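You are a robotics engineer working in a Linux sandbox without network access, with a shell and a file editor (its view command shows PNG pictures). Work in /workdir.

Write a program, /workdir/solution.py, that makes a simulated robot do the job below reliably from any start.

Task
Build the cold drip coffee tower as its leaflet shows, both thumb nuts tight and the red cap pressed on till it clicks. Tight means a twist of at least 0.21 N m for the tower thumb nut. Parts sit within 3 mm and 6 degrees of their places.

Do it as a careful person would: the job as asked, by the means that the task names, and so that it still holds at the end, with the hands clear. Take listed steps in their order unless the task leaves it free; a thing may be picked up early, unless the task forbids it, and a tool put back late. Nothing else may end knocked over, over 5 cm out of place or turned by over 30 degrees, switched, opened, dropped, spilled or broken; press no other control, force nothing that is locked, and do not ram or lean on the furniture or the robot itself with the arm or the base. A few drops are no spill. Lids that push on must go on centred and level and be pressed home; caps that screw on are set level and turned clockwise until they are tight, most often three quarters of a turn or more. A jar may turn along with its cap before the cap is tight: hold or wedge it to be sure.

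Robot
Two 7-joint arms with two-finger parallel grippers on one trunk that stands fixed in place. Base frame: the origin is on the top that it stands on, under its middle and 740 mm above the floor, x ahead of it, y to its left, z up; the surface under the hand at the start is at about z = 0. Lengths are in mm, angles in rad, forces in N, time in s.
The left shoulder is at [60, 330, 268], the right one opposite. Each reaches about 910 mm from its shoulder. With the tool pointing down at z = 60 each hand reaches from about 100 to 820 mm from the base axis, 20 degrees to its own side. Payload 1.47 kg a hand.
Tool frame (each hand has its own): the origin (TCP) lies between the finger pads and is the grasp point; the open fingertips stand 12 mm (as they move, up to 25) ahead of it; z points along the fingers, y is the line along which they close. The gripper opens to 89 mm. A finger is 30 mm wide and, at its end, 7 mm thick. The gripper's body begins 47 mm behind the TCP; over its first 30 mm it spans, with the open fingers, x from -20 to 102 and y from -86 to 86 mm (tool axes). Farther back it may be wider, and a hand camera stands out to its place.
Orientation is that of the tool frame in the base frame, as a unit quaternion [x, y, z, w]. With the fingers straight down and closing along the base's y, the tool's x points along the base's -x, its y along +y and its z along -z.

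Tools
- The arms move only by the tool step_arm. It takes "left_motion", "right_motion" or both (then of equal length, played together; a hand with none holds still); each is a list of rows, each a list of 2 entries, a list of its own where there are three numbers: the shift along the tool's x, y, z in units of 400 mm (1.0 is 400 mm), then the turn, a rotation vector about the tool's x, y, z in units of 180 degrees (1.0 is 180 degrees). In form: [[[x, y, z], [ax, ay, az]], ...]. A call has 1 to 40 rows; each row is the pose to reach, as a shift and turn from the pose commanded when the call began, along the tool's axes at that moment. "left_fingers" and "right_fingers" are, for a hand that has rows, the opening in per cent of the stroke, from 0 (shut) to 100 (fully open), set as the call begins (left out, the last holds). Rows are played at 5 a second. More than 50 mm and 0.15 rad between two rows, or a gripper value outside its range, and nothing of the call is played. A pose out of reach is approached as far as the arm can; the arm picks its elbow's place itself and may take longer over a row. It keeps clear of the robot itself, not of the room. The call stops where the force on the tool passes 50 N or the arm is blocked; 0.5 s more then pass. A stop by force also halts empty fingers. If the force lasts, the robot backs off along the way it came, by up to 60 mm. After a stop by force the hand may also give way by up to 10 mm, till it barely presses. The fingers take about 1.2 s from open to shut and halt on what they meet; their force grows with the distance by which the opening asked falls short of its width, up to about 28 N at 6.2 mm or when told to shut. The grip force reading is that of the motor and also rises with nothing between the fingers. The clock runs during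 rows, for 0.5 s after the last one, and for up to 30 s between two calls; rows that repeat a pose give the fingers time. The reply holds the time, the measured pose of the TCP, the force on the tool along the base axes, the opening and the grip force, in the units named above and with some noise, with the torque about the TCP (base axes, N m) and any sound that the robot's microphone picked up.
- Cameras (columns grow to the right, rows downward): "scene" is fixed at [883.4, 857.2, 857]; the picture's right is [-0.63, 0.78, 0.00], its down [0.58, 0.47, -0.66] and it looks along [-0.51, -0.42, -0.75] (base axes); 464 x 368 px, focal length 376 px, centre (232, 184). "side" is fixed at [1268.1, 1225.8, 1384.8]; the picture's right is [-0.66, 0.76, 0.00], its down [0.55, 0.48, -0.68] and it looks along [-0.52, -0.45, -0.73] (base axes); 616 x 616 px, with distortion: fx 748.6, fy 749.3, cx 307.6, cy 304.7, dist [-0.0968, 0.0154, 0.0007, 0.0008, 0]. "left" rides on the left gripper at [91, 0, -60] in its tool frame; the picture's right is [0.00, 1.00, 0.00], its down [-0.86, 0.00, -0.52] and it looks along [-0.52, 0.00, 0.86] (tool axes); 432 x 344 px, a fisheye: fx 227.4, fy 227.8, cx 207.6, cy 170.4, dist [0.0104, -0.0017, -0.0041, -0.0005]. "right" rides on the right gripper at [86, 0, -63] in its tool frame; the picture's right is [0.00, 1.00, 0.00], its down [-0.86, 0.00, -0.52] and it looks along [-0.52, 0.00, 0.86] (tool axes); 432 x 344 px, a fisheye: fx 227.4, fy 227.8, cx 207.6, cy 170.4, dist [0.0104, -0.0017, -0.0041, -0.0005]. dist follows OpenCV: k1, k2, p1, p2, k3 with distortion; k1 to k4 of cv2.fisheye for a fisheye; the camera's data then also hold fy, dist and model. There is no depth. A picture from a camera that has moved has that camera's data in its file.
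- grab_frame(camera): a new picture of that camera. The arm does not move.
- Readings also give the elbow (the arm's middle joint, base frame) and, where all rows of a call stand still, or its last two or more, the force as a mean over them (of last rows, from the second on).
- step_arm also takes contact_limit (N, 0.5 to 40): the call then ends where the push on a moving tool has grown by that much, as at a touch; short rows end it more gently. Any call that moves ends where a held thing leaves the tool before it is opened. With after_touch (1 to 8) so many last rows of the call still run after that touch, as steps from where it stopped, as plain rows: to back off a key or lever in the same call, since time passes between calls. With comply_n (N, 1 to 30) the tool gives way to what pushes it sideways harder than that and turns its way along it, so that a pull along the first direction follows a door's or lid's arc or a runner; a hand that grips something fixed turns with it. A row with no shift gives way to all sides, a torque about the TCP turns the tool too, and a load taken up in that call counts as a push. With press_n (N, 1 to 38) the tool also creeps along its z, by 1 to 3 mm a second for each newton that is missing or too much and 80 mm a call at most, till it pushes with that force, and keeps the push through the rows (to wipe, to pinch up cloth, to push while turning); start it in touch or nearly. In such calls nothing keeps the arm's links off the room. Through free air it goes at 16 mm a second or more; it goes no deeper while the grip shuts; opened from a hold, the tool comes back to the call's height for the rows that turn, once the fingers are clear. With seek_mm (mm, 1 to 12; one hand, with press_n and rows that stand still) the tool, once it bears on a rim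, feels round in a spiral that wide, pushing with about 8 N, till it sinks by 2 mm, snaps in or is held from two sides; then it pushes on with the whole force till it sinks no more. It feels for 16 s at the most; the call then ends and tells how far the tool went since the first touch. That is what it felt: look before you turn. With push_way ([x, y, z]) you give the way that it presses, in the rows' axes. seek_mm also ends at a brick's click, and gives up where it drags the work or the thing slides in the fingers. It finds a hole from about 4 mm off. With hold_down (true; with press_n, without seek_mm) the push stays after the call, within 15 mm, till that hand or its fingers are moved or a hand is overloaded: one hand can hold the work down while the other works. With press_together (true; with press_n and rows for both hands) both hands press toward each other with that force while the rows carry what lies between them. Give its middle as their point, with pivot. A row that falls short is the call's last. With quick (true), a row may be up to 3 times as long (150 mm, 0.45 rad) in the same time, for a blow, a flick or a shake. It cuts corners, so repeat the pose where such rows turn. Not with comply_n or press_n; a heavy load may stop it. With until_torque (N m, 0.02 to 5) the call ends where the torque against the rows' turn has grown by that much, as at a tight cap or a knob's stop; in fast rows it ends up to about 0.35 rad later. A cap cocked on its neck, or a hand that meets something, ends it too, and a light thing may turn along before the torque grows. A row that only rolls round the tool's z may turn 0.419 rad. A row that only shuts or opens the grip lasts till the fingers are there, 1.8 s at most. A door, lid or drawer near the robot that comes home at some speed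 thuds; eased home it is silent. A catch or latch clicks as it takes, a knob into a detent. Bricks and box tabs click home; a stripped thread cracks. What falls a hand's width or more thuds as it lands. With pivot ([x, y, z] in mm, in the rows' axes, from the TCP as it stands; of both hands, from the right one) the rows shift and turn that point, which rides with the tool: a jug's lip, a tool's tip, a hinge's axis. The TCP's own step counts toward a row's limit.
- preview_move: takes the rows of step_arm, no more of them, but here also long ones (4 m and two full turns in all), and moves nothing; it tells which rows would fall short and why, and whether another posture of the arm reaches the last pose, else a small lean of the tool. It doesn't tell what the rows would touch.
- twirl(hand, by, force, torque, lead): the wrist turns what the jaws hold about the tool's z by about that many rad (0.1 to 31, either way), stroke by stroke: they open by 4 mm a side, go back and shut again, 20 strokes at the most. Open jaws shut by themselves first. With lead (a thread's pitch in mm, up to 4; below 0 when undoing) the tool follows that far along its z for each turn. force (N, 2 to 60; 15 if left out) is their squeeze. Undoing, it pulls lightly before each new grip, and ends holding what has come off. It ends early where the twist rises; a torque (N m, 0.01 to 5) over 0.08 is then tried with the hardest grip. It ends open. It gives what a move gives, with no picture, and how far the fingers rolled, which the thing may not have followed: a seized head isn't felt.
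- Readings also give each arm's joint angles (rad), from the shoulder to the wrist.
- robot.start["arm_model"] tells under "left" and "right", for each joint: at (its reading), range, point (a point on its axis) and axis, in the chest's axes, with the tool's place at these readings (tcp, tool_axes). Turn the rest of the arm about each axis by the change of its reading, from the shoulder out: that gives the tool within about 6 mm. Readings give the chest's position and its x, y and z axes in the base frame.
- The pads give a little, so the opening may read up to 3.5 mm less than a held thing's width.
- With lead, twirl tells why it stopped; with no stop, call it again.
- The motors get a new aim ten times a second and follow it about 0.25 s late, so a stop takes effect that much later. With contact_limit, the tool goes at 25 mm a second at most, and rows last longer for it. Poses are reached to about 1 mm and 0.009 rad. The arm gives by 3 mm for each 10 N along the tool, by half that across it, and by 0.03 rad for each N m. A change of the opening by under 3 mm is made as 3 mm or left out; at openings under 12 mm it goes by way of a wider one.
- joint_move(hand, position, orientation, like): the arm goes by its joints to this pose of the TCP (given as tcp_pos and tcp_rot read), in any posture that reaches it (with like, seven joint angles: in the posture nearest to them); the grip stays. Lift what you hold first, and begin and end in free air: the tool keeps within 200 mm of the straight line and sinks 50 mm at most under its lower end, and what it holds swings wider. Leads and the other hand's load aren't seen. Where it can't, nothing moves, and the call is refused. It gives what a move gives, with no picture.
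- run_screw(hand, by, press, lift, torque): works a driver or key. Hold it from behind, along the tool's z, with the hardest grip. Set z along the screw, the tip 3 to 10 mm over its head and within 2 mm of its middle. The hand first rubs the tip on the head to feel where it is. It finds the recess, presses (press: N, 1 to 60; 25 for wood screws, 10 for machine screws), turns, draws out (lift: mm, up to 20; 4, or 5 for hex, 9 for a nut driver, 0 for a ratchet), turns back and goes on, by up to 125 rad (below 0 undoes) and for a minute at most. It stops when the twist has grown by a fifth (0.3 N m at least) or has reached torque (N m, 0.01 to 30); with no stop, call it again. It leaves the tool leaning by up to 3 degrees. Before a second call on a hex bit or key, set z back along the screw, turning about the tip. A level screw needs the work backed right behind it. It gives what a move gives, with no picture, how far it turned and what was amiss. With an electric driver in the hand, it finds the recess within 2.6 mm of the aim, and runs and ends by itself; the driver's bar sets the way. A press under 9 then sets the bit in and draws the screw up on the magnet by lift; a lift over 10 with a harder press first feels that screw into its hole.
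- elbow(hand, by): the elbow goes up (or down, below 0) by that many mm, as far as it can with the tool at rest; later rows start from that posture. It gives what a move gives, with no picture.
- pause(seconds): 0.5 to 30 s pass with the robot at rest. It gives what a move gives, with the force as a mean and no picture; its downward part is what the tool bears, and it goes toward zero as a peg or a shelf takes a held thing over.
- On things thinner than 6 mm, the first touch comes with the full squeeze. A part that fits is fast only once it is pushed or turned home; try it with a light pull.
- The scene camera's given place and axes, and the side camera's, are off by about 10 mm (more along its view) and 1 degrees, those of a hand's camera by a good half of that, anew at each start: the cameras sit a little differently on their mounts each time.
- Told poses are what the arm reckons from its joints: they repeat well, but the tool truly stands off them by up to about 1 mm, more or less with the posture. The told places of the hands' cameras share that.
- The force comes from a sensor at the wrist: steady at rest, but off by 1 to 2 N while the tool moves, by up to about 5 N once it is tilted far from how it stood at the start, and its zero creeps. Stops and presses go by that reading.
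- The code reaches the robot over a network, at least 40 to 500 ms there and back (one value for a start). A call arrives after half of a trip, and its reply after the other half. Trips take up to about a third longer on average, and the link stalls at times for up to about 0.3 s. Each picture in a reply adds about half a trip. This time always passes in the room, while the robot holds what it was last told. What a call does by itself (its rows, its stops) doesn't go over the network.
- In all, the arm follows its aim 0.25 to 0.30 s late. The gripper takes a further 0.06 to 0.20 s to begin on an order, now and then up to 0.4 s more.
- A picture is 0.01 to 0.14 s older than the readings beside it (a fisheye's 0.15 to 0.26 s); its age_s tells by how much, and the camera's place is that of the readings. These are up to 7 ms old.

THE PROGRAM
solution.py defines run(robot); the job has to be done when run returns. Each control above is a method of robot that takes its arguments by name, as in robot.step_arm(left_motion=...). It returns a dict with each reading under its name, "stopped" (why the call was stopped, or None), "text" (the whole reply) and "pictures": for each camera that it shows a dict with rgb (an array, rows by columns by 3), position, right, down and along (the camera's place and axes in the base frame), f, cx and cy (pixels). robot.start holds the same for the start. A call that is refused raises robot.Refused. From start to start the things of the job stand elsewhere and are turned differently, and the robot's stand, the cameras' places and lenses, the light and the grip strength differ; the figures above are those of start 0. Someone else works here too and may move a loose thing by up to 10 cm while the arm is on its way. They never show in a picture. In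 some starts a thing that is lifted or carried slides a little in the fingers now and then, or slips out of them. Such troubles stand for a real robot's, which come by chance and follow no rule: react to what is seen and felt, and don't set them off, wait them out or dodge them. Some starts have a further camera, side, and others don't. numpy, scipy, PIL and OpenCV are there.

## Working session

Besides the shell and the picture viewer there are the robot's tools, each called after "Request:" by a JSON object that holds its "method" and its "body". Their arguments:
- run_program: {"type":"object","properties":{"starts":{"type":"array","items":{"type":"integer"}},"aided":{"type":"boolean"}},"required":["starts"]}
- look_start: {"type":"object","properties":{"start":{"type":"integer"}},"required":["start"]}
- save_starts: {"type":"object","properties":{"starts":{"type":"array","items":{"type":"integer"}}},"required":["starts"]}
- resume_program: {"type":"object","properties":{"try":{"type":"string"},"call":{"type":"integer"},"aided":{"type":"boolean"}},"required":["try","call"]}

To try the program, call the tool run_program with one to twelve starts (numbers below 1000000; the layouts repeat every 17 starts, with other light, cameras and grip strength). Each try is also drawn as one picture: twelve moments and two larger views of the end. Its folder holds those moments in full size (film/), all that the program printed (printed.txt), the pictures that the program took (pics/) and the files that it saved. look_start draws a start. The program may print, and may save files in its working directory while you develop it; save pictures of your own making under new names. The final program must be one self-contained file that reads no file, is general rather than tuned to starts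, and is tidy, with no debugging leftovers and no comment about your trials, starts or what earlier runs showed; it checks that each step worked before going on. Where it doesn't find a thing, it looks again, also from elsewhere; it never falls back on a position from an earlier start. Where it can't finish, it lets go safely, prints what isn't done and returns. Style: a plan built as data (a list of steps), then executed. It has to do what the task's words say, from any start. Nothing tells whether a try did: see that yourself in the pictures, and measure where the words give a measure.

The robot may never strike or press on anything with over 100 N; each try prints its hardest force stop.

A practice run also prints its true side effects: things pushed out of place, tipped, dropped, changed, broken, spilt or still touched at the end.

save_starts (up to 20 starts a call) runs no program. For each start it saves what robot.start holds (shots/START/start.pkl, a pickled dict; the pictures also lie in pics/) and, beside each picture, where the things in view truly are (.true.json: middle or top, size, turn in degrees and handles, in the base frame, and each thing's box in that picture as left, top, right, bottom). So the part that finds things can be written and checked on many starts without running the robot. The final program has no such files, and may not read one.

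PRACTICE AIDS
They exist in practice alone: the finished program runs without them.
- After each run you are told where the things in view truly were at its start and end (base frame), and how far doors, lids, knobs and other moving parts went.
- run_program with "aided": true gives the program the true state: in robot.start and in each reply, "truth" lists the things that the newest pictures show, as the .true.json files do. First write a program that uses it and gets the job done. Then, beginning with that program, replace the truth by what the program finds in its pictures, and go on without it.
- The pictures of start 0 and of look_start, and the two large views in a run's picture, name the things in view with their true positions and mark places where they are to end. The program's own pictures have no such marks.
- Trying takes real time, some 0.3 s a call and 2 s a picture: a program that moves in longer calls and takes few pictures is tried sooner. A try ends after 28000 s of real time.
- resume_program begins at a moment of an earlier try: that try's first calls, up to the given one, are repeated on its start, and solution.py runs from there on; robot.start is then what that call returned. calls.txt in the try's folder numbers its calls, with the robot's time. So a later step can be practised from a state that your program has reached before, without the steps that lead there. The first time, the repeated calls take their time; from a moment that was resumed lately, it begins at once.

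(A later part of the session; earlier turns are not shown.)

View /tmp/leaf.png

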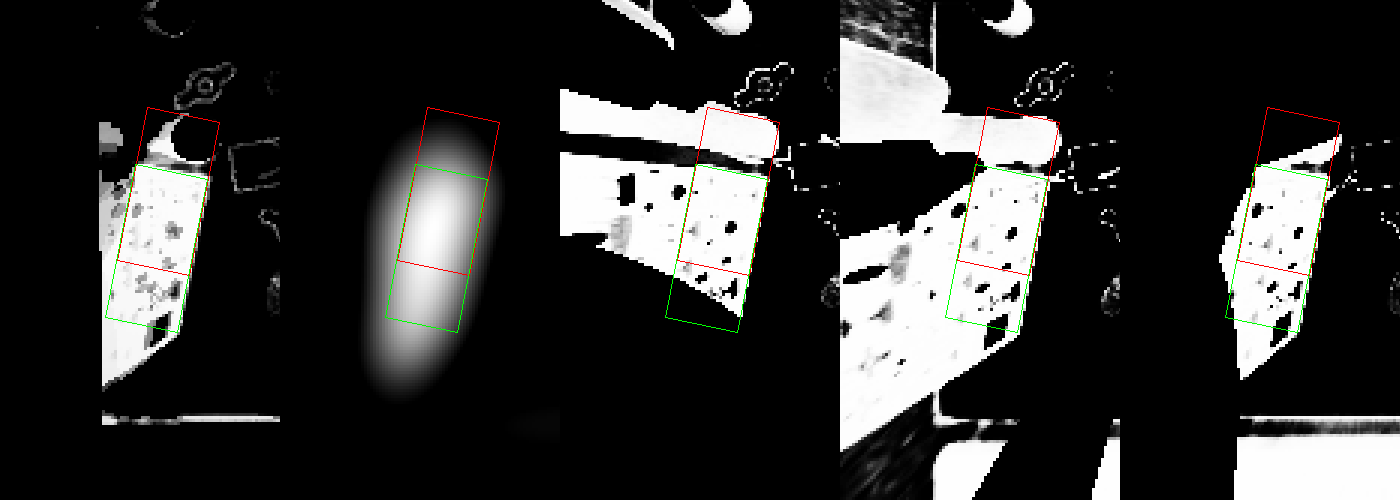

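```bash
cd /workdir; md5sum solution.py dev/old/final_035.py; wc -l dev/src/*.py; cat dev/src/60_scout.py
```

```text
3c2ed645a348950c2c04c0fef2b63046  solution.py
3c2ed645a348950c2c04c0fef2b63046  dev/old/final_035.py
   129 dev/src/00_head.py
   164 dev/src/10_kin.py
   176 dev/src/20_shapes.py
   235 dev/src/30_see.py
   194 dev/src/35_find.py
   165 dev/src/40_space.py
   161 dev/src/50_arm.py
   229 dev/src/55_bench.py
   195 dev/src/60_scout.py
   415 dev/src/70_build.py
   216 dev/src/80_plan.py
  2279 total
# ---------------------------------------------------------------- looking for the parts

SURVEY_SPOTS = {"right": (400, -200), "left": (400, 380)}
SURVEY_HEIGHT = 420.0
FOUND, FAINT, GONE = 0.38, 0.22, -0.3    # scores of a thing's outline on a chart
BORNE_OUT, CONVINCING = 0.28, 0.42       # agreement of a thing's edges with a picture
FRAME = ("base", "shelf", "sleeve", "nut")


class Scout:
    """Finds the table, the leaflet and the parts, and keeps the bench's record of them true."""

    def __init__(self, bench):
        self.bench, self.last_seen = bench, {}

    def look_round(self, arm, spot, height, count):
        """Pictures all round from over a spot."""
        bearing = arm.bearing(np.array([*spot, 0]))
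        yaws = bearing - np.sign(arm.q[6] + 1e-9) * np.linspace(-np.pi, np.pi, 2 * count + 1)[1::2]
        views = []
        for yaw in yaws:
            q = self.bench.posture(arm, Pose(np.array([*spot, height]), fingers_down(yaw)))
            if q is not None:
                self.bench.travel(arm, q)
                if arm.opening < WIDEST - 1:
                    arm.fingers(WIDEST)
                views.append(arm.look())
        return views

    def survey(self):
        bench = self.bench
        for arm in bench.arms[::-1]:
            arm.views = self.look_round(arm, SURVEY_SPOTS[arm.side], SURVEY_HEIGHT, 4)
            arm.rest = arm.q
            if not arm.views:
                raise Trouble(f"the {arm.side} hand has no room to look round")
            arm.mount.paint = table_paint(arm.views)
            place_camera(arm.views)
        views = bench.arms[0].views + bench.arms[1].views
        self.find_room(Chart(views, (300, 300), 1000, 8))
        for kinds, cell in ((BOLD_PARTS, 5), (BOLD_PARTS + FINE_PARTS, 3.5)):
            chart = Chart(views, bench.top[:2], 770, cell)
            for thing in bench.things:
                chart.explain(thing)
            self.identify(chart, kinds)
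            for arm in bench.arms[::-1]:
                calibrate(arm.views, bench.tower + bench.loose, (5, 3, 2, 1.5))
        for arm in bench.arms[::-1]:
            bench.park(arm)

    def find_room(self, chart):
        """The table top, the wall along its back edge and the leaflet's easel."""
        bench = self.bench
        bare = cv2.morphologyEx(np.uint8(chart.bare), cv2.MORPH_OPEN, np.ones((4, 4)))
        count, labels, stats, _ = cv2.connectedComponentsWithStats(cv2.morphologyEx(bare, cv2.MORPH_CLOSE, np.ones((7, 7))))
        if count < 2:
            raise Trouble("the table top was not seen")
        cells = chart.ground[labels == 1 + stats[1:, cv2.CC_STAT_AREA].argmax()]
        centre, sides, degrees = cv2.minAreaRect(np.float32(cells[:, :2]))
        along = np.pi / 2 + wrap(np.radians(degrees) - np.pi / 2 * (sides[0] > sides[1]), np.pi)
        table = upright(*centre, 0, along)
        bench.top = block(*centre, 0, 0, half=(max(sides) / 2, min(sides) / 2), yaw=along)
        bench.room = [block(*table([0, min(sides) / 2 + 1000 - WALL_TRIM, 0])[:2], 0, 2000, half=(3000, 1000), yaw=along)]
        easels = [upright(0, 0, 0, along + skew) for skew in np.radians(np.arange(-21, 22, 3))]
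        score, leaflet = max(chart.search("leaflet", easels, bench.floor_space(chart.ground) > 0, 3),
                             key=lambda trial: trial[0], default=(0, None))
        if score > 0.25:
            bench.furniture.append(leaflet)

    def identify(self, chart, kinds, fallen=False, least=FOUND):
        """Searches a chart for those of these kinds that are missing."""
        bench = self.bench
        allowed = bench.floor_space(chart.ground) > 0
        for kind in kinds:
            if kind not in bench.missing:
                continue
            trials = [trial for poses in stances(kind, fallen)
                      for trial in chart.search(kind, poses, allowed, 5 if COLOURS[kind] is BRASS else 2)]
            for score, thing in sorted(trials, key=lambda trial: -trial[0]):
                if score > least and bench.bears(thing) and score + 0.05 > self.rival_score(chart, thing):
                    chart.explain(thing)
                    bench.missing.remove(kind)
                    (bench.tower if kind == "base" else bench.loose).append(thing)
                    break

    def rival_score(self, chart, thing):
        """How well another missing part of the same colour fits at a thing's place."""
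        rivals = {kind for kind in self.bench.missing if kind != thing.kind and COLOURS[kind] is COLOURS[thing.kind] is BRASS}
        place = upright(*thing.pose.p[:2])
        return max((chart.match(Thing(kind, place), chart.layers(kind), 10)[0] for kind in rivals), default=0)

    def forget(self, part):
        if part in self.bench.loose:
            self.bench.loose.remove(part)
            self.bench.missing.append(part.kind)
            self.last_seen[part.kind] = part.pose.p * FLAT

    def take_stock(self, views, centre, reach, wanted=None):
        """Drops the loose parts that the pictures show to be gone (or the wanted one, unless it shows); gives their chart."""
        bench = self.bench
        chart = Chart(views, centre, reach, reach / 100)
        for thing in bench.tower + bench.furniture:
            chart.explain(thing)
        for part in [part for part in bench.loose if np.abs(part.pose.p[:2] - centre[:2]).max() < reach]:
            score, pose = chart.match(part, chart.layers(part.kind), 8)
            if part is wanted and score > (FOUND if part.pose.tilt < 0.5 else FAINT):
                part.pose = pose
            elif (part is wanted or score < GONE) and self.refit(views, part, 10)[0] < BORNE_OUT:
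                self.forget(part)
        for part in bench.loose:
            chart.explain(part)
        return chart

    def look_over(self, spot, height):
        """Pictures all round from as nearly over a spot as an arm gets."""
        for arm in self.bench.handiest(spot):
            away = (spot - arm.chain.shoulder) * FLAT
            post = arm.chain.shoulder + unit(away) * np.clip(np.linalg.norm(away), 280, 600)
            views = self.look_round(arm, post[:2], height, 3)
            if len(views) > 1:
                return views
        return []

    def hunt(self, kind):
        """Looks for a missing part where it was last seen and all over the table, and then again for faint signs of it."""
        bench, wanted = self.bench, self.bench.missing.count(kind)
        x, y, cos, sin, length, depth = bench.top[:6]
        spots = [upright(x, y, 0, np.arctan2(sin, cos))([u * length, v * depth, 0])
                 for v in (-0.45, 0.3) for u in (-0.15, 0.25, -0.6, 0.6)]
        if kind in self.last_seen:
            near = self.last_seen[kind]
            spots = [near] + sorted(spots, key=lambda spot: np.linalg.norm(spot - near))
        for least, spot in itertools.product((FOUND, FAINT), spots):
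            views = self.look_over(spot, 300) or self.look_over(spot, SURVEY_HEIGHT)
            if views:
                chart, known = self.take_stock(views, spot, 330), list(bench.loose)
                self.identify(chart, BOLD_PARTS + FINE_PARTS, True, least)
                for part in bench.loose[len(known):]:
                    self.examine(part, views)
            if bench.missing.count(kind) < wanted:
                return

    def examine(self, part, far_views):
        """Finds out from close by which way up a part rests."""
        middle, others = spot_under(part), self.bench.besides(part)
        views = self.look_over(middle, 140) or self.look_over(middle, 200) or far_views
        chart = Chart(views, middle, 150, 2)
        for thing in others:
            chart.explain(thing)
        layers, verdicts = chart.layers(part.kind), []
        for poses in stances(part.kind, fallen=True):
            matches = sorted((chart.match(Thing(part.kind, pose.shifted(middle)), layers, 30) for pose in poses),
                             key=lambda match: -match[0])
            for score, pose in matches[:4]:
                borne, pose = best_fit(views, part.kind, [pose], standing(Thing(part.kind, pose), 10), others, (6, 4, 2.5, 1.5))
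                verdicts.append((borne + 0.5 * score + 0.02 * (pose.tilt < 0.1), score > FOUND or borne > BORNE_OUT, pose))
        _, real, part.pose = max(verdicts, key=lambda verdict: verdict[0])
        if not real or not self.bench.bears(part):
            self.forget(part)

    def refit(self, views, part, stray):
        """Fits a part on the table to pictures, from several places along the line of sight; gives agreement and pose."""
        toward = unit((views[0].camera.p - part.pose.p) * FLAT)
        poses = [part.pose.shifted(by * toward) for by in (0, -4, 4)]
        return best_fit(views, part.kind, poses, standing(part, stray), self.bench.besides(part))

    def measure(self, view, part, stray):
        _, part.pose = self.refit([view], part, stray)

    def follow_tower(self, view):
        """Measures the base anew, together with the frame that is built on it; all the tower's parts move along."""
        bench = self.bench
        seats = [bench.base.pose.inv() @ part.pose for part in bench.tower]
        shapes = [(part.shape if part.kind in FRAME else Shape(part.shape.tubes)).moved(*seat.p[::2])
                  for part, seat in zip(bench.tower, seats)]
        before, others = bench.base.pose, bench.besides(*bench.tower)

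        def fitted(pose):
            whole = Thing("base", upright(*pose.p[:2], 0, pose.yaw), sum(shapes, Shape()))
            edges = fit([(view, whole)], {whole: np.array([3, 3, 0.5, 0, 0, 0.03])}, others, (6, 4, 2.5, 1.5, 1.5))
            return agreement(edges), whole.pose

        score, pose = fitted(before)
        if score < BORNE_OUT:
            chart = Chart([view], before.p, 280, 3)
            layers = chart.layers("base")
            matches = [chart.match(Thing("base", before @ upright(0, 0, 0, yaw)), layers, 120) for yaw in np.arange(-5, 6) / 10]
            score, pose = fitted(max(matches, key=lambda match: match[0])[1])
        if score >= BORNE_OUT:
            for part, seat in zip(bench.tower, seats):
                part.pose = upright(*pose(seat.p), pose.yaw + seat.yaw)
        if np.linalg.norm(bench.base.pose.p - before.p) > 15:
            raise Trouble("the tower has moved")
```

```bash
cd /workdir; cat dev/src/35_find.py; cat dev/leaf5.py; cat dev/leaf.py; cat dev/par.sh
```

```text
# ---------------------------------------------------------------- finding things on the table

# Lightness, warmth and greenness (logarithms, against the table top nearby): their means and their spreads.
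WOOD = [((-0.75, 0.72, -0.065), (0.17, 0.14, 0.03))]
BRASS = [((-0.35, 0.72, 0.13), (0.22, 0.1, 0.025))]
MIRRORED_TABLE = ((-0.45, 0, 0), (0.1, 0.03, 0.012))
COLOURS = {
    "table": [((-0.02, 0, 0), (0.09, 0.022, 0.01))],
    "leaflet": [((0.1, 0.33, 0), (0.2, 0.06, 0.02))],
    "base": WOOD,
    "shelf": WOOD,
    "carafe": [((-0.7, 0.85, -0.06), (0.15, 0.3, 0.05)), ((-0.77, 1.22, 0.16), (0.1, 0.12, 0.05))],
    "cup": [((-0.05, 0.23, -0.01), (0.33, 0.04, 0.012))],
    "sieve": [((-0.05, 0.17, -0.02), (0.12, 0.03, 0.01)), MIRRORED_TABLE],
    "spreader": [((-1.0, 0.16, -0.02), (0.15, 0.09, 0.015))],
    "sleeve": BRASS,
    "nut": BRASS,
    "jar": [((-0.23, 0.03, 0.05), (0.16, 0.06, 0.015))],
    "valve": BRASS,
    "lid": [((-0.15, 0.82, 0.06), (0.08, 0.06, 0.02))],
    "cap": [((-0.58, 0.96, -0.38), (0.18, 0.2, 0.06))],
}
ANY_COLOUR = 0.25


def log_colours(rgb):
    r, g, b = np.moveaxis(np.log(cv2.GaussianBlur(rgb, (0, 0), 0.7) + 12), 2, 0)
    return np.stack([(r + g + b) / 3, r - b, g - (r + b) / 2], 2)


def off_hue(colours, paint):
    return np.hypot(colours[..., 1] - paint[1], 2 * (colours[..., 2] - paint[2]))


def table_paint(views):
    """The table top's colour in one camera's pictures: that of the bluest large and light patch."""
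    colours = np.vstack([log_colours(view.rgb)[::3, ::3].reshape(-1, 3) for view in views])
    colours = colours[colours[:, 0] > np.percentile(colours[:, 0], 90) - 0.6]
    paint = np.median(colours[colours[:, 1] < np.percentile(colours[:, 1], 6)], 0)
    for _ in range(6):
        paint = colours[off_hue(colours, paint) < 0.05].mean(0)
    return paint


def against_table(view):
    """A picture's colours less that of the table top nearby, which takes out light, shade and colour cast."""
    colours, paint = log_colours(view.rgb), view.mount.paint
    alike = (off_hue(colours, paint) < 0.07) & (colours[..., 0] > paint[0] - 0.8)
    alike = cv2.erode(alike.astype(np.float32), np.ones((3, 3)))[..., None]
    sums = cv2.GaussianBlur(np.dstack([colours * alike, alike]), (0, 0), 20)
    return (colours - (sums[..., :3] + 0.01 * paint) / (sums[..., 3:] + 0.01)).astype(np.float32)


def likelihood(colours, kind):
    total = 0
    for mean, spread in COLOURS[kind]:
        covariance = np.diag(np.square(spread)) + 0.28 ** 2 * np.outer(mean, mean)
        whiten = np.linalg.cholesky(np.linalg.inv(2 * covariance)).T
        off = cv2.transform(colours, np.column_stack([whiten, -whiten @ mean]))
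        total += np.exp(-cv2.transform(off ** 2, np.ones((1, 3)))) / np.float32(np.linalg.det(2 * np.pi * covariance) ** 0.5)
    return total


@functools.cache
def pieces(kind):
    """Sets of points whose convex hulls make up a shape."""
    ring = np.array([heading(a) for a in np.arange(13) * np.pi / 6])
    found = [np.array(list(itertools.product(*zip(*box)))) for box in SHAPES[kind].boxes]
    for x, z0, z1, bore, radius in SHAPES[kind].tubes:
        rings = np.array([[x, 0, z] + r * ring for z in (z0, z1) for r in (bore, radius)])
        see_through = kind == "shelf" and not x
        found += [rings[:, k:k + 2].reshape(-1, 3) for k in range(12)] if see_through else [np.vstack(rings[1::2])]
    return found


def spot_under(thing):
    return thing.pose(np.vstack(pieces(thing.kind))).mean(0) * FLAT


class Chart:
    """Pictures laid onto a square of the table's plane, and what they tell of the things there."""

    def __init__(self, views, centre, reach, cell):
        steps = np.arange(-reach, reach, cell)
        self.views, self.cell = views, cell
        self.ground = np.stack([*np.meshgrid(centre[0] + steps, centre[1] + steps), np.zeros((len(steps),) * 2)], 2)
        self.weights, self.colours = [], []
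        for view in views:
            pixels, eye = view.project(self.ground), view.camera.p
            seen = view.inside(pixels)
            seen[seen] = ~view.hidden(self.ground[seen], [])
            self.colours.append(cv2.remap(against_table(view), np.float32(pixels), None, cv2.INTER_LINEAR))
            self.weights.append(np.float32(seen * eye[2] * (cell * view.lens["f"]) ** 2
                                           / np.linalg.norm(self.ground - eye, axis=2) ** 3))
        self.table = [likelihood(colours, "table") for colours in self.colours]
        self.bare = np.any([(weight > 0.003 * cell ** 2) & (table > 4 * ANY_COLOUR)
                            for weight, table in zip(self.weights, self.table)], 0)

    def layers(self, kind):
        """For each picture and cell, in pixels: the evidence for a kind less that for the table, that for it, and all."""
        layers = []
        for colours, table, weight in zip(self.colours, self.table, self.weights):
            own = likelihood(colours, kind)
            share = weight / (own + table + ANY_COLOUR)
            layers.append(cv2.merge([(own - table) * share, own * share, weight]))
        return layers

    def index(self, point):
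        """Column and row of the cell at a point."""
        return np.round((point[..., :2] - self.ground[0, 0, :2]) / self.cell).astype(int)

    def shadow(self, view, thing, border):
        """The cells that a thing hides in a picture, as a mask, and the mask's first column and row."""
        eye, parts = view.camera.p, pieces(thing.kind)
        corners = thing.pose(np.vstack(parts))
        cast = eye + (corners - eye) * (eye[2] / np.maximum(eye[2] - corners[:, 2:], 0.3 * eye[2]))
        low = self.index(cast.min(0)) - border
        size = self.index(cast.max(0)) + border + 1 - low
        fine = np.zeros(3 * size[::-1], np.uint8)
        cast = np.int32(3 * ((cast[:, :2] - self.ground[0, 0, :2]) / self.cell - low) + 1.5)
        for points in np.split(cast, np.cumsum([len(part) for part in parts])[:-1]):
            cv2.fillConvexPoly(fine, cv2.convexHull(points), 255)
        return cv2.resize(fine, tuple(size), interpolation=cv2.INTER_AREA) / np.float32(255), low

    def explain(self, thing):
        """Takes what a known thing hides out of further searches."""
        for view, weight in zip(self.views, self.weights):
            mask, low = self.shadow(view, thing, 2)
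            weight *= 1 - window(cv2.dilate(mask, np.ones((3, 3))), -low, weight.shape)

    def match(self, thing, layers, span):
        """Slides a thing's outline over the pictures; gives its best score (1 at most) and its pose there."""
        slide, rim = round(span / self.cell), max(3, round(10 / self.cell))
        sums = np.zeros((4, 2 * slide + 1, 2 * slide + 1), np.float32)
        for view, layer in zip(self.views, layers):
            if window(layer, self.index(thing.pose.p) - slide, sums.shape[1:])[..., 2].any():
                mask, low = self.shadow(view, thing, rim + 1)
                ring = cv2.dilate(mask, np.ones((2 * rim + 1,) * 2)) - cv2.dilate(mask, np.ones((3, 3)))
                gain, own, weight = cv2.split(window(layer, low - slide, np.add(mask.shape, 2 * slide)))
                sums += [cv2.matchTemplate(*pair, cv2.TM_CCORR)
                         for pair in ((gain, mask), (weight, mask), (own, ring), (weight, ring))]
        gain, area, spill, around = sums
        score = gain / np.maximum(area + 15, 0.6 * area.max()) - spill / (around + 1)
        best = np.unravel_index(score.argmax(), score.shape)
        return score[best], thing.pose.shifted(self.cell * np.array([best[1] - slide, best[0] - slide, 0]))

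    def search(self, kind, stances, allowed, count):
        """The likeliest places of a kind among the allowed cells: (score, thing). stances: its poses at the origin."""
        layers = self.layers(kind)
        size = np.ptp(stances[0](np.vstack(pieces(kind))), axis=0)[:2].mean()
        _, own, weight = cv2.split(sum(layers))
        own = own / (weight + 0.002 * self.cell ** 2) * allowed * cv2.dilate(np.float32(~self.bare), np.ones((3, 3)))
        near, far = (cv2.GaussianBlur(own, (0, 0), share * size / self.cell) for share in (0.25, 0.7))
        heat, span = near - far, 15 + 0.4 * size
        found = []
        while len(found) < count and heat.max() > 0.02:
            seed = self.ground[np.unravel_index(heat.argmax(), heat.shape)]
            score, pose = max((self.match(Thing(kind, stance.shifted(seed)), layers, span) for stance in stances),
                              key=lambda trial: trial[0])
            for place in (seed, pose.p):
                heat[np.linalg.norm(self.ground - place, axis=2) < 10 + 0.6 * size] = 0
            found.append((score, Thing(kind, pose)))
        return found


def window(image, low, shape):
    """A part of an image from a column and row on, with zeros where it reaches beyond the image."""
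    shift = np.float32([[1, 0, -low[0]], [0, 1, -low[1]]])
    return cv2.warpAffine(image, shift, (int(shape[1]), int(shape[0])), flags=cv2.INTER_NEAREST)


SIDE_TILTS = dict.fromkeys(["carafe", "spreader", "sleeve", "nut", "jar", "lid", "cap"], np.pi / 2) | {
    "cup": 1.38, "sieve": 1.8, "valve": 1.71}
FLAT_PARTS = ("spreader", "nut", "lid", "cap")


def resting(kind, tilt, yaw):
    """The pose of a part that rests on the table at the origin, its axis tilted toward yaw."""
    axes = spin(heading(np.pi / 2), tilt)
    points = np.vstack(pieces(kind)) @ axes.T
    middle = (points.min(0) + points.max(0)) / 2
    return upright(0, 0, 0, yaw) @ Pose(-middle * FLAT - min(points[:, 2].min(), 0) * UP, axes)


def stances(kind, fallen=False):
    """Sets of poses at the origin in which a thing may be found: upright and, after a fall, on its side or head."""
    if kind not in SIDE_TILTS:
        return [[upright(0, 0, 0, yaw) for yaw in np.arange(15) * np.pi / 15]]
    if not fallen:
        return [[ORIGIN]]
    sideways = [resting(kind, SIDE_TILTS[kind], yaw) for yaw in np.arange(36) * np.pi / 18]
    return [[ORIGIN], sideways] + [[resting(kind, np.pi, 0)]] * (kind in FLAT_PARTS)


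from leaf import *
V0,M,log=log_views('/workdir/runs/037_start312/log.pkl'); s=log[0][2]
def build():
    M={h:Mount(*[tool_of(s,h).inv()@told_pose(s['pictures'][h])]*2) for h in HANDS}; V=[]
    for v in V0[:4]: w=View({**v.lens,'rgb':v.rgb},M['right'],v.pose,v.opening); w.hand='right'; V.append(w)
    for n,v in zip(('048','044','046','047'),V0[4:8]):
        r=pickle.load(open(f'/workdir/runs/{n}_start312/start.pkl','rb')); w=View(r['pictures']['left'],M['left'],tool_of(r,'left'),r['left_opening']); w.hand='left'; V.append(w)
        print(n,w.pose.p-v.pose.p,(w.rgb-v.rgb).mean((0,1)),(w.rgb-v.rgb).std())
    for h in HANDS:
        W=[v for v in V if v.hand==h]; M[h].paint=table_paint(W); place_camera(W); print(M[h].paint,(M[h].told.inv()@M[h].pose).p)
    return V
if __name__=='__main__':
    V=build(); B=Bench(R0(s)); S=Scout(B); ch=Chart(V[4:]+V[:4],(300,300),1000,8); se=ch.search; res=[]
    ch.search=lambda *a:(res.extend(se(*a)),res)[1]
    S.find_room(ch); print(np.round(B.top[:6],2),[f'{s:.2f} {t.pose.p[:2]} {np.degrees(t.pose.yaw):.0f}' for s,t in res])
from viz import *
def views_of(run):
    V,M,log=log_views(f'/workdir/runs/{run}/log.pkl'); V=V[:8]
    for h in HANDS:
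        W=[v for v in V if v.hand==h]; M[h].paint=table_paint(W); place_camera(W)
    return V,log
class R0:
    def __init__(s,st): s.start=st
def room(run,noise=0,seed=0):
    V,log=views_of(run); B=Bench(R0(log[0][2])); S=Scout(B)
    ch=Chart([v for v in V if v.hand=='left']+[v for v in V if v.hand=='right'],(300,300),1000,8); S.find_room(ch); return V,log,B,ch
if __name__=='__main__':
  for run in sys.argv[1:]:
    V,log,B,ch=room(run); n=int(run.split('start')[1]); lay=pickle.load(open(f'/workdir/dev/lay/{n%17}.pkl','rb'))
    along=np.arctan2(B.top[3],B.top[2]); easels=[upright(0,0,0,along+s) for s in np.radians(np.arange(-21,22,3))]
    m=ch.match; seeds=[]
    def mm(t,l,s): seeds.append(tuple(t.pose.p[:2].tolist())); return m(t,l,s)
    ch.match=mm
    tr=ch.search('leaflet',easels,B.floor_space(ch.ground)>0,3)
    print(run,np.round(lay['leaflet'][0][:2]),[f'{sd} -> {s:.2f} {t.pose.p[:2]} {np.degrees(t.pose.yaw):.0f}' for sd,(s,t) in zip(dict.fromkeys(seeds),tr)])
#!/bin/bash
# par.sh script args... : splits the args over two processes
export OMP_NUM_THREADS=1 OPENBLAS_NUM_THREADS=1 OPENCV_FOR_THREADS_NUM=1
s=$1; shift; a=("$@"); [ ${#a[@]} = 0 ] && a=($(seq 0 16)); h=$(( (${#a[@]}+1)/2 ))
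python $s ${a[@]:0:h} > /tmp/o1.txt 2>&1 &
[ ${#a[@]} -gt 1 ] && python $s ${a[@]:h} > /tmp/o2.txt 2>&1 || : ; wait; cat /tmp/o1.txt; [ ${#a[@]} -gt 1 ] && cat /tmp/o2.txt
```

```bash
cd /workdir; cat dev/src/00_head.py dev/src/20_shapes.py dev/src/40_space.py
```

```text
"""Builds the cold drip coffee tower of the leaflet with a two-armed robot.

The hand cameras survey the table, and models of the parts are fitted to the pictures. The steps of PLAN (near the end
of the file) are then carried out one by one; each is checked by sight, force or sound, and tried again if it fails.

Lengths are in mm, angles in rad, forces in N; places are in the base frame unless said otherwise.
"""
import functools
import itertools
from dataclasses import dataclass, field, replace

import cv2
import numpy as np
from scipy.spatial.transform import Rotation

HANDS = ("left", "right")
UP = np.array([0.0, 0.0, 1.0])
FLAT = np.array([1.0, 1.0, 0.0])


class Trouble(Exception):
    """A step did not go as planned."""


class Refusal(Trouble):
    """The robot does not carry out a call."""


class Cramped(Trouble):
    """No way has been found that leaves the usual room."""


class Slip(Trouble):
    """The held part has left the fingers."""


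class Lost(Trouble):
    """A part is nowhere on the table."""


# ---------------------------------------------------------------- geometry

def unit(v):
    return v / np.maximum(np.linalg.norm(v, axis=-1, keepdims=True), 1e-12)


def wrap(angle, period=2 * np.pi):
    return (angle + period / 2) % period - period / 2


def heading(angle):
    return np.array([np.cos(angle), np.sin(angle), 0.0])


def turn(vector):
    return Rotation.from_rotvec(vector).as_matrix()


def turn_of(matrix):
    return Rotation.from_matrix(matrix).as_rotvec()


def spin(axis, angles):
    """Rotation matrices about one axis for an array of angles."""
    k = np.cross(np.eye(3), axis)
    angles = np.asarray(angles, float)[..., None, None]
    return np.eye(3) + np.sin(angles) * k + (1 - np.cos(angles)) * (k @ k)


def angle_about(axis, a, b):
    """The angle that turns a into b about axis."""
    along = (a * axis).sum(-1) * (b * axis).sum(-1)
    return np.arctan2((np.cross(a, b) * axis).sum(-1), (a * b).sum(-1) - along)


@dataclass(frozen=True)
class Pose:
    p: np.ndarray
    R: np.ndarray = field(default_factory=lambda: np.eye(3))

    def __matmul__(self, other):
        return Pose(self.p + self.R @ other.p, self.R @ other.R)

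    def __call__(self, points):
        return np.asarray(points) @ self.R.T + self.p

    def inv(self):
        return Pose(-self.R.T @ self.p, self.R.T)

    def shifted(self, by):
        return Pose(self.p + by, self.R)

    def raised(self, dz):
        return self.shifted(dz * UP)

    def toward(self, other, share):
        return Pose(self.p + share * (other.p - self.p), self.R @ turn(share * turn_of(self.R.T @ other.R)))

    @property
    def yaw(self):
        return np.arctan2(self.R[1, 0], self.R[0, 0])

    @property
    def tilt(self):
        return np.arccos(np.clip(self.R[2, 2], -1, 1))


ORIGIN = Pose(np.zeros(3))


def stepped(poses, step):
    """Poses that follow the first one along straight lines through the others, no more than a step apart."""
    lengths = [max(np.linalg.norm(b.p - a.p) / step, np.linalg.norm(turn_of(a.R.T @ b.R)) / 0.13) + 1e-6
               for a, b in zip(poses, poses[1:])]
    marks = np.r_[0, np.cumsum(lengths)]
    places = np.interp(np.linspace(0, marks[-1], int(marks[-1]) + 2)[1:], marks, np.arange(len(poses)))
    legs = np.minimum(places.astype(int), len(poses) - 2)
    return [poses[k].toward(poses[k + 1], place - k) for k, place in zip(legs, places)]


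def upright(x, y, z=0.0, yaw=0.0):
    return Pose(np.array([x, y, z], float), spin(UP, yaw))


def fingers_down(yaw, pitch=0.0):
    """Tool axes with the camera's side toward yaw, pitched about the closing line."""
    return spin(UP, yaw) @ np.diag([1.0, -1.0, -1.0]) @ spin(heading(np.pi / 2), pitch)


# ---------------------------------------------------------------- the parts' shapes

POST = 70.0
CREASE, OUTLINE, BAND = 0, 1, 2


@dataclass
class Shape:
    """Solids that hide things and the edges that show in a picture, in a part's own axes."""
    tubes: list = field(default_factory=list)     # x, bottom, top, bore radius, outer radius
    boxes: list = field(default_factory=list)     # low corner, high corner
    rims: list = field(default_factory=list)      # x, height, radius, +1 outer or -1 inner, +1 top or -1 bottom
    flanks: list = field(default_factory=list)    # x, bottom, top, bottom radius, top radius
    lines: list = field(default_factory=list)     # from, to, outward normal, +1 top or -1 bottom
    bands: list = field(default_factory=list)     # height, radius of a thin white ring

    def __add__(self, other):
        return Shape(*(a + b for a, b in zip(vars(self).values(), vars(other).values())))

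    def moved(self, dx, dz=0.0):
        """The shape at another place along x and z, without its bands."""
        by = np.array([dx, 0, dz])
        return Shape([(x + dx, z0 + dz, z1 + dz, *rest) for x, z0, z1, *rest in self.tubes],
                     [(low + by, high + by) for low, high in self.boxes],
                     [(x + dx, z + dz, *rest) for x, z, *rest in self.rims],
                     [(x + dx, z0 + dz, z1 + dz, *rest) for x, z0, z1, *rest in self.flanks],
                     [(a + by, b + by, *rest) for a, b, *rest in self.lines])


def lathe(*steps):
    """A turned part from its steps, lowest first: bottom, top, bottom radius, top radius, bore radius."""
    shape = Shape()
    for k, (z0, z1, r0, r1, bore) in enumerate(steps):
        below, above = steps[k - 1] if k else None, steps[k + 1] if k + 1 < len(steps) else None
        cuts = np.linspace(0, 1, 2 if r0 == r1 else 5)
        for a, b in zip(cuts, cuts[1:]):
            shape.tubes.append((0, z0 + a * (z1 - z0), z0 + b * (z1 - z0), bore, min(r0 + s * (r1 - r0) for s in (a, b))))
        shape.flanks.append((0, z0, z1, r0, r1))
        if below is None or below[3] < r0:
            shape.rims.append((0, z0, r0, 1, -1))
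        if above is None or above[2] < r1 or (r0 == r1 and above[3] < r1):
            shape.rims.append((0, z1, r1, 1, 1))
        if bore and (above is None or above[4] > bore):
            shape.rims.append((0, z1, bore, -1, 1))
        if bore and below is None:
            shape.rims.append((0, z0, bore, -1, -1))
    return shape


def slab(x0, x1, half, z0, z1, ends=True):
    shape = Shape(boxes=[((x0, -half, z0), (x1, half, z1))])
    for z, face in ((z0, -1), (z1, 1)):
        shape.lines += [((x0, s * half, z), (x1, s * half, z), (0, s, 0), face) for s in (-1, 1)]
        if ends:
            shape.lines += [((x, -half, z), (x, half, z), (s, 0, 0), face) for x, s in ((x0, -1), (x1, 1))]
    return shape


def post(x):
    return lathe((18.2, 106.7, 7.7, 7.7, 0), (106.7, 212, 3.87, 3.87, 0)).moved(x)


def shelf_arm(side):
    x0, x1 = sorted((side * 34, side * 60))
    return lathe((0.6, 11.5, 13.9, 13.9, 4.8)).moved(side * POST) + slab(x0, x1, 10.8, 0.6, 11.5, ends=False)


def banded(radius, *heights):
    return Shape(bands=[(z, radius) for z in heights])


TIP = lathe((160, 212, 3.87, 3.87, 0))
SHAPES = {
    "base": slab(-100, 100, 55.1, 0.3, 17.8) + lathe((18.2, 24.2, 34, 34, 30.3)) + post(-POST) + post(POST),
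    "posts": TIP.moved(-POST) + TIP.moved(POST),
    "shelf": lathe((0.6, 11.5, 36.9, 36.9, 25.4)) + shelf_arm(-1) + shelf_arm(1),
    "carafe": lathe((0.4, 44.1, 28.9, 28.9, 0), (44.1, 57.1, 28.9, 23.2, 0), (57.1, 63.2, 23.2, 23.2, 0),
                    (63.2, 65.9, 25, 25, 22.1)) + banded(29, 13.2, 25.4, 37.6),
    "cup": lathe((0.5, 6, 24.2, 24.2, 0), (6, 26.4, 24.2, 24.2, 20.9), (26.4, 29.5, 29.3, 29.3, 20.9),
                 (29.5, 53.9, 24.2, 24.2, 20.9)),
    "sieve": lathe((0, 4.2, 19.6, 19.6, 0), (4.2, 50, 4, 4, 0), (50, 63.6, 5.7, 5.7, 0)),
    "spreader": lathe((0, 5.7, 19, 19, 8.4), (5.7, 8.8, 25.9, 25.9, 8.4), (8.8, 15, 25.9, 25.9, 25.7)),
    "sleeve": lathe((0.6, 2.5, 10.9, 10.9, 4.7), (2.5, 63.3, 7.8, 7.8, 4.7), (63.3, 65.9, 10.9, 10.9, 4.7)),
    "nut": lathe((0, 5.8, 8, 8, 4.2), (5.8, 14.9, 15, 15, 4.2)),
    "jar": lathe((0.2, 3, 23.9, 23.9, 0), (3, 7, 23.9, 23.9, 14.9), (7, 18, 23.9, 23.9, 20), (18, 68, 29.3, 29.3, 26.2))
    + banded(29.4, 32.4, 44.4, 56.4),
    "valve": lathe((0.4, 6.2, 13.9, 13.9, 0), (6.2, 18, 13.9, 3.8, 0), (18, 80, 3.8, 3.8, 0), (80, 87.8, 2.1, 2.1, 0)),
    "lid": lathe((0, 6.6, 24.5, 24.5, 5), (6.6, 15.6, 28.9, 28.9, 5)),
    "cap": lathe((0.2, 14.9, 10.55, 10.55, 0)),
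    "leaflet": Shape(boxes=[((-210, 0.48 * z - 96, z), (210, 96 - 0.2 * z, z + 26.5)) for z in np.arange(10) * 26.5]),
}

BOLD_PARTS = ["base", "shelf", "shelf", "carafe", "cup", "spreader", "lid"]
FINE_PARTS = ["jar", "sieve", "sleeve", "sleeve", "valve", "nut", "nut", "cap"]

# Edges of the wide-open fingers that stand out against the table in their own camera's picture.
FINGER_EDGES = Shape(lines=[
    (np.multiply(a, [1, side, 1]), np.multiply(b, [1, side, 1]), np.zeros(3), -1) for side in (-1, 1) for a, b in
    [((15, 46.6, 10.6), (15, 49.6, 10.6)), ((-11, 44.95, 10.6), (11, 44.95, 10.6)),
     ((-14.55, 44.9, 7), (-14.55, 44.9, -22)), ((8.4, 58.5, -3), (8.4, 58.5, -18))]])


def hand_shape(opening):
    """What of the hand stands in its camera's way, a little enlarged."""
    tip, half = fingertip(opening), opening / 2
    boxes = [((-40, -60, -120), (33, 60, -45))]
    for side in (-1, 1):
        for inner, outer, z0, z1, x in ((-0.5, 9, tip - 12, tip + 1.5, 17), (-0.5, 15, tip - 42, tip - 10, 17.5),
                                        (1, 30, tip - 60, tip - 34, 17), (10, 56, -75, tip - 44, 12)):
            y0, y1 = sorted((side * (half + inner), side * (half + outer)))
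            boxes.append(((-x, y0, z0), (x, y1, z1)))
    return Shape(boxes=boxes)


def blocked(shape, points, eye):
    """Which of the points (in the shape's axes) the shape hides from the eye."""
    ray = unit(eye - points)
    ray = np.where(np.abs(ray) < 1e-6, 1e-6, ray)
    reach = np.linalg.norm(eye - points, axis=1)[:, None]
    hidden = np.zeros(len(points), bool)
    if shape.tubes:
        x, z0, z1, bore, outer = np.array(shape.tubes).T
        ends = [(z - points[:, 2:]) / ray[:, 2:] for z in (z0 + 0.15, z1 - 0.15)]
        t0, t1 = np.maximum(np.minimum(*ends), 0), np.minimum(np.maximum(*ends), reach)
        px, py, dx, dy = points[:, :1] - x, points[:, 1:2], ray[:, :1], ray[:, 1:2]
        nearest = np.clip(-(px * dx + py * dy) / (dx ** 2 + dy ** 2), t0, t1)
        near, a, b = (np.hypot(px + t * dx, py + t * dy) for t in (nearest, t0, t1))
        hidden |= ((t0 < t1) & (near < outer - 0.15) & (np.maximum(a, b) > bore + 0.15 * (bore > 0))).any(1)
    for low, high in shape.boxes:
        ends = [(corner - points) / ray for corner in (np.add(low, 0.15), np.subtract(high, 0.15))]
        hidden |= np.maximum(np.minimum(*ends).max(1), 0) < np.minimum(np.maximum(*ends).min(1), reach[:, 0])
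    return hidden


def edge_points(shape, eye, spacing):
    """Points on a shape's edges: place, direction, edge number and sort (CREASE, OUTLINE or BAND)."""
    found = []

    def add(points, along, sort):
        found.append((points, np.broadcast_to(along, points.shape), np.full(len(points), len(found)),
                      np.broadcast_to(sort, len(points)).astype(int)))

    def circle(radius):
        angles = np.linspace(0, 2 * np.pi, max(12, int(2 * np.pi * radius / spacing)), endpoint=False)
        return np.stack([np.cos(angles), np.sin(angles), 0 * angles], 1)

    def stretch(a, b):
        count = max(1, int(np.linalg.norm(b - a) / spacing))
        return a + (np.arange(count)[:, None] + 0.5) / count * (b - a), unit(b - a)

    for x, z, radius, outer, face in shape.rims:
        radial = circle(radius)
        points = [x, 0, z] + radius * radial
        add(points, np.cross(UP, radial), (outer * (radial * (eye - points)).sum(1) > 0) != (face * (eye[2] - z) > 0))
    for z, radius in shape.bands:
        radial = circle(radius)
        radial = radial[(unit(eye - z * UP - radius * radial) * radial).sum(1) > 0.25]
        add(z * UP + radius * radial, np.cross(UP, radial), BAND)
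    for x, z0, z1, r0, r1 in shape.flanks:
        off = eye - [x, 0, z0]
        cosine = (r0 + (r1 - r0) / (z1 - z0) * off[2]) / max(np.hypot(*off[:2]), 1e-6)
        for side in (-1, 1):
            radial = heading(np.arctan2(off[1], off[0]) + side * np.arccos(np.clip(cosine, -1, 1)))
            points, along = stretch([x, 0, z0] + r0 * radial, [x, 0, z1] + r1 * radial)
            add(points if abs(cosine) < 0.95 else points[:0], along, OUTLINE)
    for a, b, normal, face in shape.lines:
        points, along = stretch(np.array(a, float), np.array(b, float))
        add(points, along, (np.dot(normal, eye - a) > 0) != (face * (eye[2] - a[2]) > 0))
    points, along, number, sort = (np.concatenate(column) for column in zip(*found))
    keep = np.ones(len(points), bool)
    for low, high in shape.boxes:
        keep &= ~((points > np.add(low, [0.3, 0.3, -0.1])) & (points < np.subtract(high, [0.3, 0.3, -0.1]))).all(1) \
            | (points[:, 2] > high[2] + 0.1)
    return points[keep], along[keep], number[keep], sort[keep]


# ---------------------------------------------------------------- free space and paths

FAR = 60.0
LINK_MARGIN = 18.0
OWN_MARGIN = 30.0
TRAVEL_MARGIN = 18.0
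LEEWAY = 5.0
JOINT_COST = np.array([1.0, 1.2, 0.8, 0.8, 0.6, 0.6, 0.25])
DICE = np.random.default_rng(0)


def block(x, y, z0, z1, radius=0.0, half=(0.0, 0.0), yaw=0.0, skin=0.0, bore=0.0):
    """An upright box with rounded corners: a cylinder if it has no sides, a ball if it is all skin."""
    return [x, y, np.cos(yaw), np.sin(yaw), *half, radius, z0, z1, skin, radius - bore if bore else 1e4]


def ball_blocks(balls, extra=0.0):
    return [block(x, y, z, z, skin=r + extra) for x, y, z, r in balls]


def thing_balls(thing):
    """Balls that cover a part, in its own axes."""
    balls = []
    for x, z0, z1, _, radius in thing.shape.tubes:
        layers = int(np.ceil((z1 - z0) / 12))
        half = (z1 - z0) / layers / 2
        for z in z0 + half * (2 * np.arange(layers) + 1):
            if radius < 16:
                balls.append((x, 0, z, np.hypot(radius, half)))
            else:
                balls += [(*([x, 0, z] + (radius - 7) * heading(a)), 10) for a in np.arange(10) * np.pi / 5]
    return np.array(balls + [(*np.mean(box, 0), 14) for box in thing.shape.boxes])


def laden_balls(opening, part, hold):
    """Balls of a hand and of the part that it holds, in tool axes."""
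    held = thing_balls(part)
    return np.vstack([hand_balls(opening), np.column_stack([hold(held[:, :3]), held[:, 3]])])


def thing_blocks(thing):
    pose = thing.pose
    if pose.tilt > 0.1:
        balls = thing_balls(thing)
        return ball_blocks(np.column_stack([pose(balls[:, :3]), balls[:, 3]]), -2)
    z = pose.p[2]
    blocks = [block(*pose([x, 0, 0])[:2], z + z0, z + z1, radius, bore=bore)
              for x, z0, z1, bore, radius in thing.shape.tubes]
    return blocks + [block(*pose(np.add(low, high) / 2)[:2], z + low[2], z + high[2], 0, np.subtract(high, low)[:2] / 2,
                           pose.yaw) for low, high in thing.shape.boxes]


def distances(points, blocks):
    x, y, cos, sin, half_u, half_v, radius, z0, z1, skin, wall = blocks.T
    dx, dy, z = points[..., :1] - x, points[..., 1:2] - y, points[..., 2:3]
    u, v = np.abs(dx * cos + dy * sin) - half_u, np.abs(dy * cos - dx * sin) - half_v
    side = np.hypot(np.maximum(u, 0), np.maximum(v, 0)) + np.minimum(np.maximum(u, v), 0) - radius
    side, height = np.maximum(side, -side - wall), np.maximum(z - z1, z0 - z)
    return np.hypot(np.maximum(side, 0), np.maximum(height, 0)) + np.minimum(np.maximum(side, height), 0) - skin


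def gaps(balls, blocks):
    """For each set of balls, its least distance from the blocks (FAR at most)."""
    balls, blocks = np.asarray(balls, np.float32), np.asarray(blocks, np.float32).reshape(-1, 11)
    middle = balls[..., :3].mean(-2, keepdims=True)
    extent = (np.linalg.norm(balls[..., :3] - middle, axis=-1) + balls[..., 3]).max(-1)
    near = (distances(middle, blocks)[:, 0] < extent[:, None] + FAR).any(0)
    return (distances(balls, blocks[near]) - balls[..., 3:]).min((-2, -1), initial=FAR)


def hand_gaps(poses, balls, blocks):
    return gaps([np.column_stack([pose(balls[:, :3]), balls[:, 3]]) for pose in poses], blocks)


class Space:
    """The joint angles at which one arm is clear of the blocks and of itself; close: the hand may touch the blocks."""

    def __init__(self, chain, hand, blocks, close=False):
        bare, load = np.split(hand, [len(hand_balls(0))])
        self.bulk = np.vstack([bare[bare[:, 3] > 6], load - [0, 0, 0, OWN_MARGIN - 12]])
        self.chain, self.hand, self.close = chain, self.bulk if close else np.vstack([self.bulk, hand]), close
        x, y, z = chain.shoulder
        self.blocks, self.leeway = np.array(blocks), LEEWAY
        self.column = np.array([block(x, y, 0, 25, 66), block(x, y, 25, z, 52)])

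    def spare(self, q):
        """By how many mm each posture is clear beyond the margins."""
        links, hand = self.chain.balls(np.atleast_2d(q), self.hand)
        inner, outer = links[:, :10], np.concatenate([links[:, -4:], hand[:, :len(self.bulk)]], 1)
        apart = np.linalg.norm(inner[:, :, None, :3] - outer[:, None, :, :3], axis=-1)
        own = np.minimum((apart - inner[:, :, None, 3] - outer[:, None, :, 3]).min((1, 2)), gaps(outer, self.column))
        spare = np.minimum(gaps(links[:, 2:], self.blocks) - LINK_MARGIN, own - OWN_MARGIN)
        return spare if self.close else np.minimum(spare, gaps(hand[:, len(self.bulk):], self.blocks) - TRAVEL_MARGIN)

    def admits(self, q):
        return (self.spare(q) > -self.leeway) & (self.chain.slack(q) > 0)

    def track(self, q, poses):
        """The postures along a run of tool poses, as far as the arm can follow it and stays clear."""
        postures = self.chain.follow(q, poses)
        return postures[np.cumprod(self.admits(postures)) > 0] if len(postures) else postures

    def swivel(self, a, b, pose):
        """Small steps from one posture to another with the tool at rest, or None."""
        count = int(np.abs(b - a) @ JOINT_COST / 0.35) + 1
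        way = [a]
        for left in range(count, 0, -1):
            way += list(self.track(way[-1] + (b - way[-1]) / left, [pose]))
        steps = np.abs(np.diff(way, axis=0)) @ JOINT_COST
        return way if len(way) > count and steps.max() < 0.6 and np.abs(way)[:, 1].min() > PLUMB else None

    def passes(self, a, b, floor=0.0):
        count = int(np.abs(b - a) @ [600, 600, 400, 500, 300, 300, 110] / 22) + 4
        q = np.linspace(a, b, count)
        return all(self.spare(q[k::4]).min() >= floor for k in (2, 0, 1, 3))

    def freed(self, q, along):
        """A clear posture near this one, reached by sliding across the direction of travel; or None."""
        for _ in range(20):
            q = np.clip(q, self.chain.low + 0.03, self.chain.high - 0.03)
            spare, *nudged = self.spare(q + 0.02 * np.eye(8, 7, -1))
            if spare > 3:
                return q
            slope = (np.array(nudged) - spare) / 0.02
            push = slope / JOINT_COST ** 2
            push -= along * (push @ along)
            push *= (9 - spare) / max(push @ slope, 1e-6)
            q = q + push * 0.25 / max(np.abs(push) @ JOINT_COST, 0.25)
        return None

    def bent(self, a, b, floor, depth, via=None):
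        """Waypoints of the line from a to b, bent out of what is in its way at the worst place or at via; or None."""
        if via is None:
            if self.passes(a, b, floor):
                return [a, b]
            line = np.linspace(a, b, 14)[2:-2]
            via = line[self.spare(line).argmin()]
        via = self.freed(via, unit(b - a)) if depth else None
        first = via is not None and self.bent(a, via, floor, depth - 1)
        second = first and self.bent(via, b, floor, depth - 1)
        return first + second[1:] if second else None

    def path(self, start, goal):
        """Waypoints from start to goal, by the direct line or else by a chance detour; or None."""
        floor = min(self.spare([start, goal]).min() - 1, 0)
        detours = [start + DICE.uniform(0.2, 0.8) * (goal - start) + DICE.normal(size=7) * size
                   for size in np.linspace(0.2, 1, 60)]
        way = next(filter(None, (self.bent(start, goal, floor, 5, via) for via in [None] + detours)), None)
        return way and self.shortened(way, floor)

    def shortened(self, way, floor):
        for _ in range(3):
            k = 1
            while k < len(way) - 1:
                before, after = way[k - 1], way[k + 1]
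                if self.passes(before, after, floor):
                    del way[k]
                    continue
                nearer = (2 * way[k] + before + after) / 4
                if self.spare(nearer)[0] > 0 and self.passes(before, nearer, floor) and self.passes(nearer, after, floor):
                    way[k] = nearer
                k += 1
        return way
```

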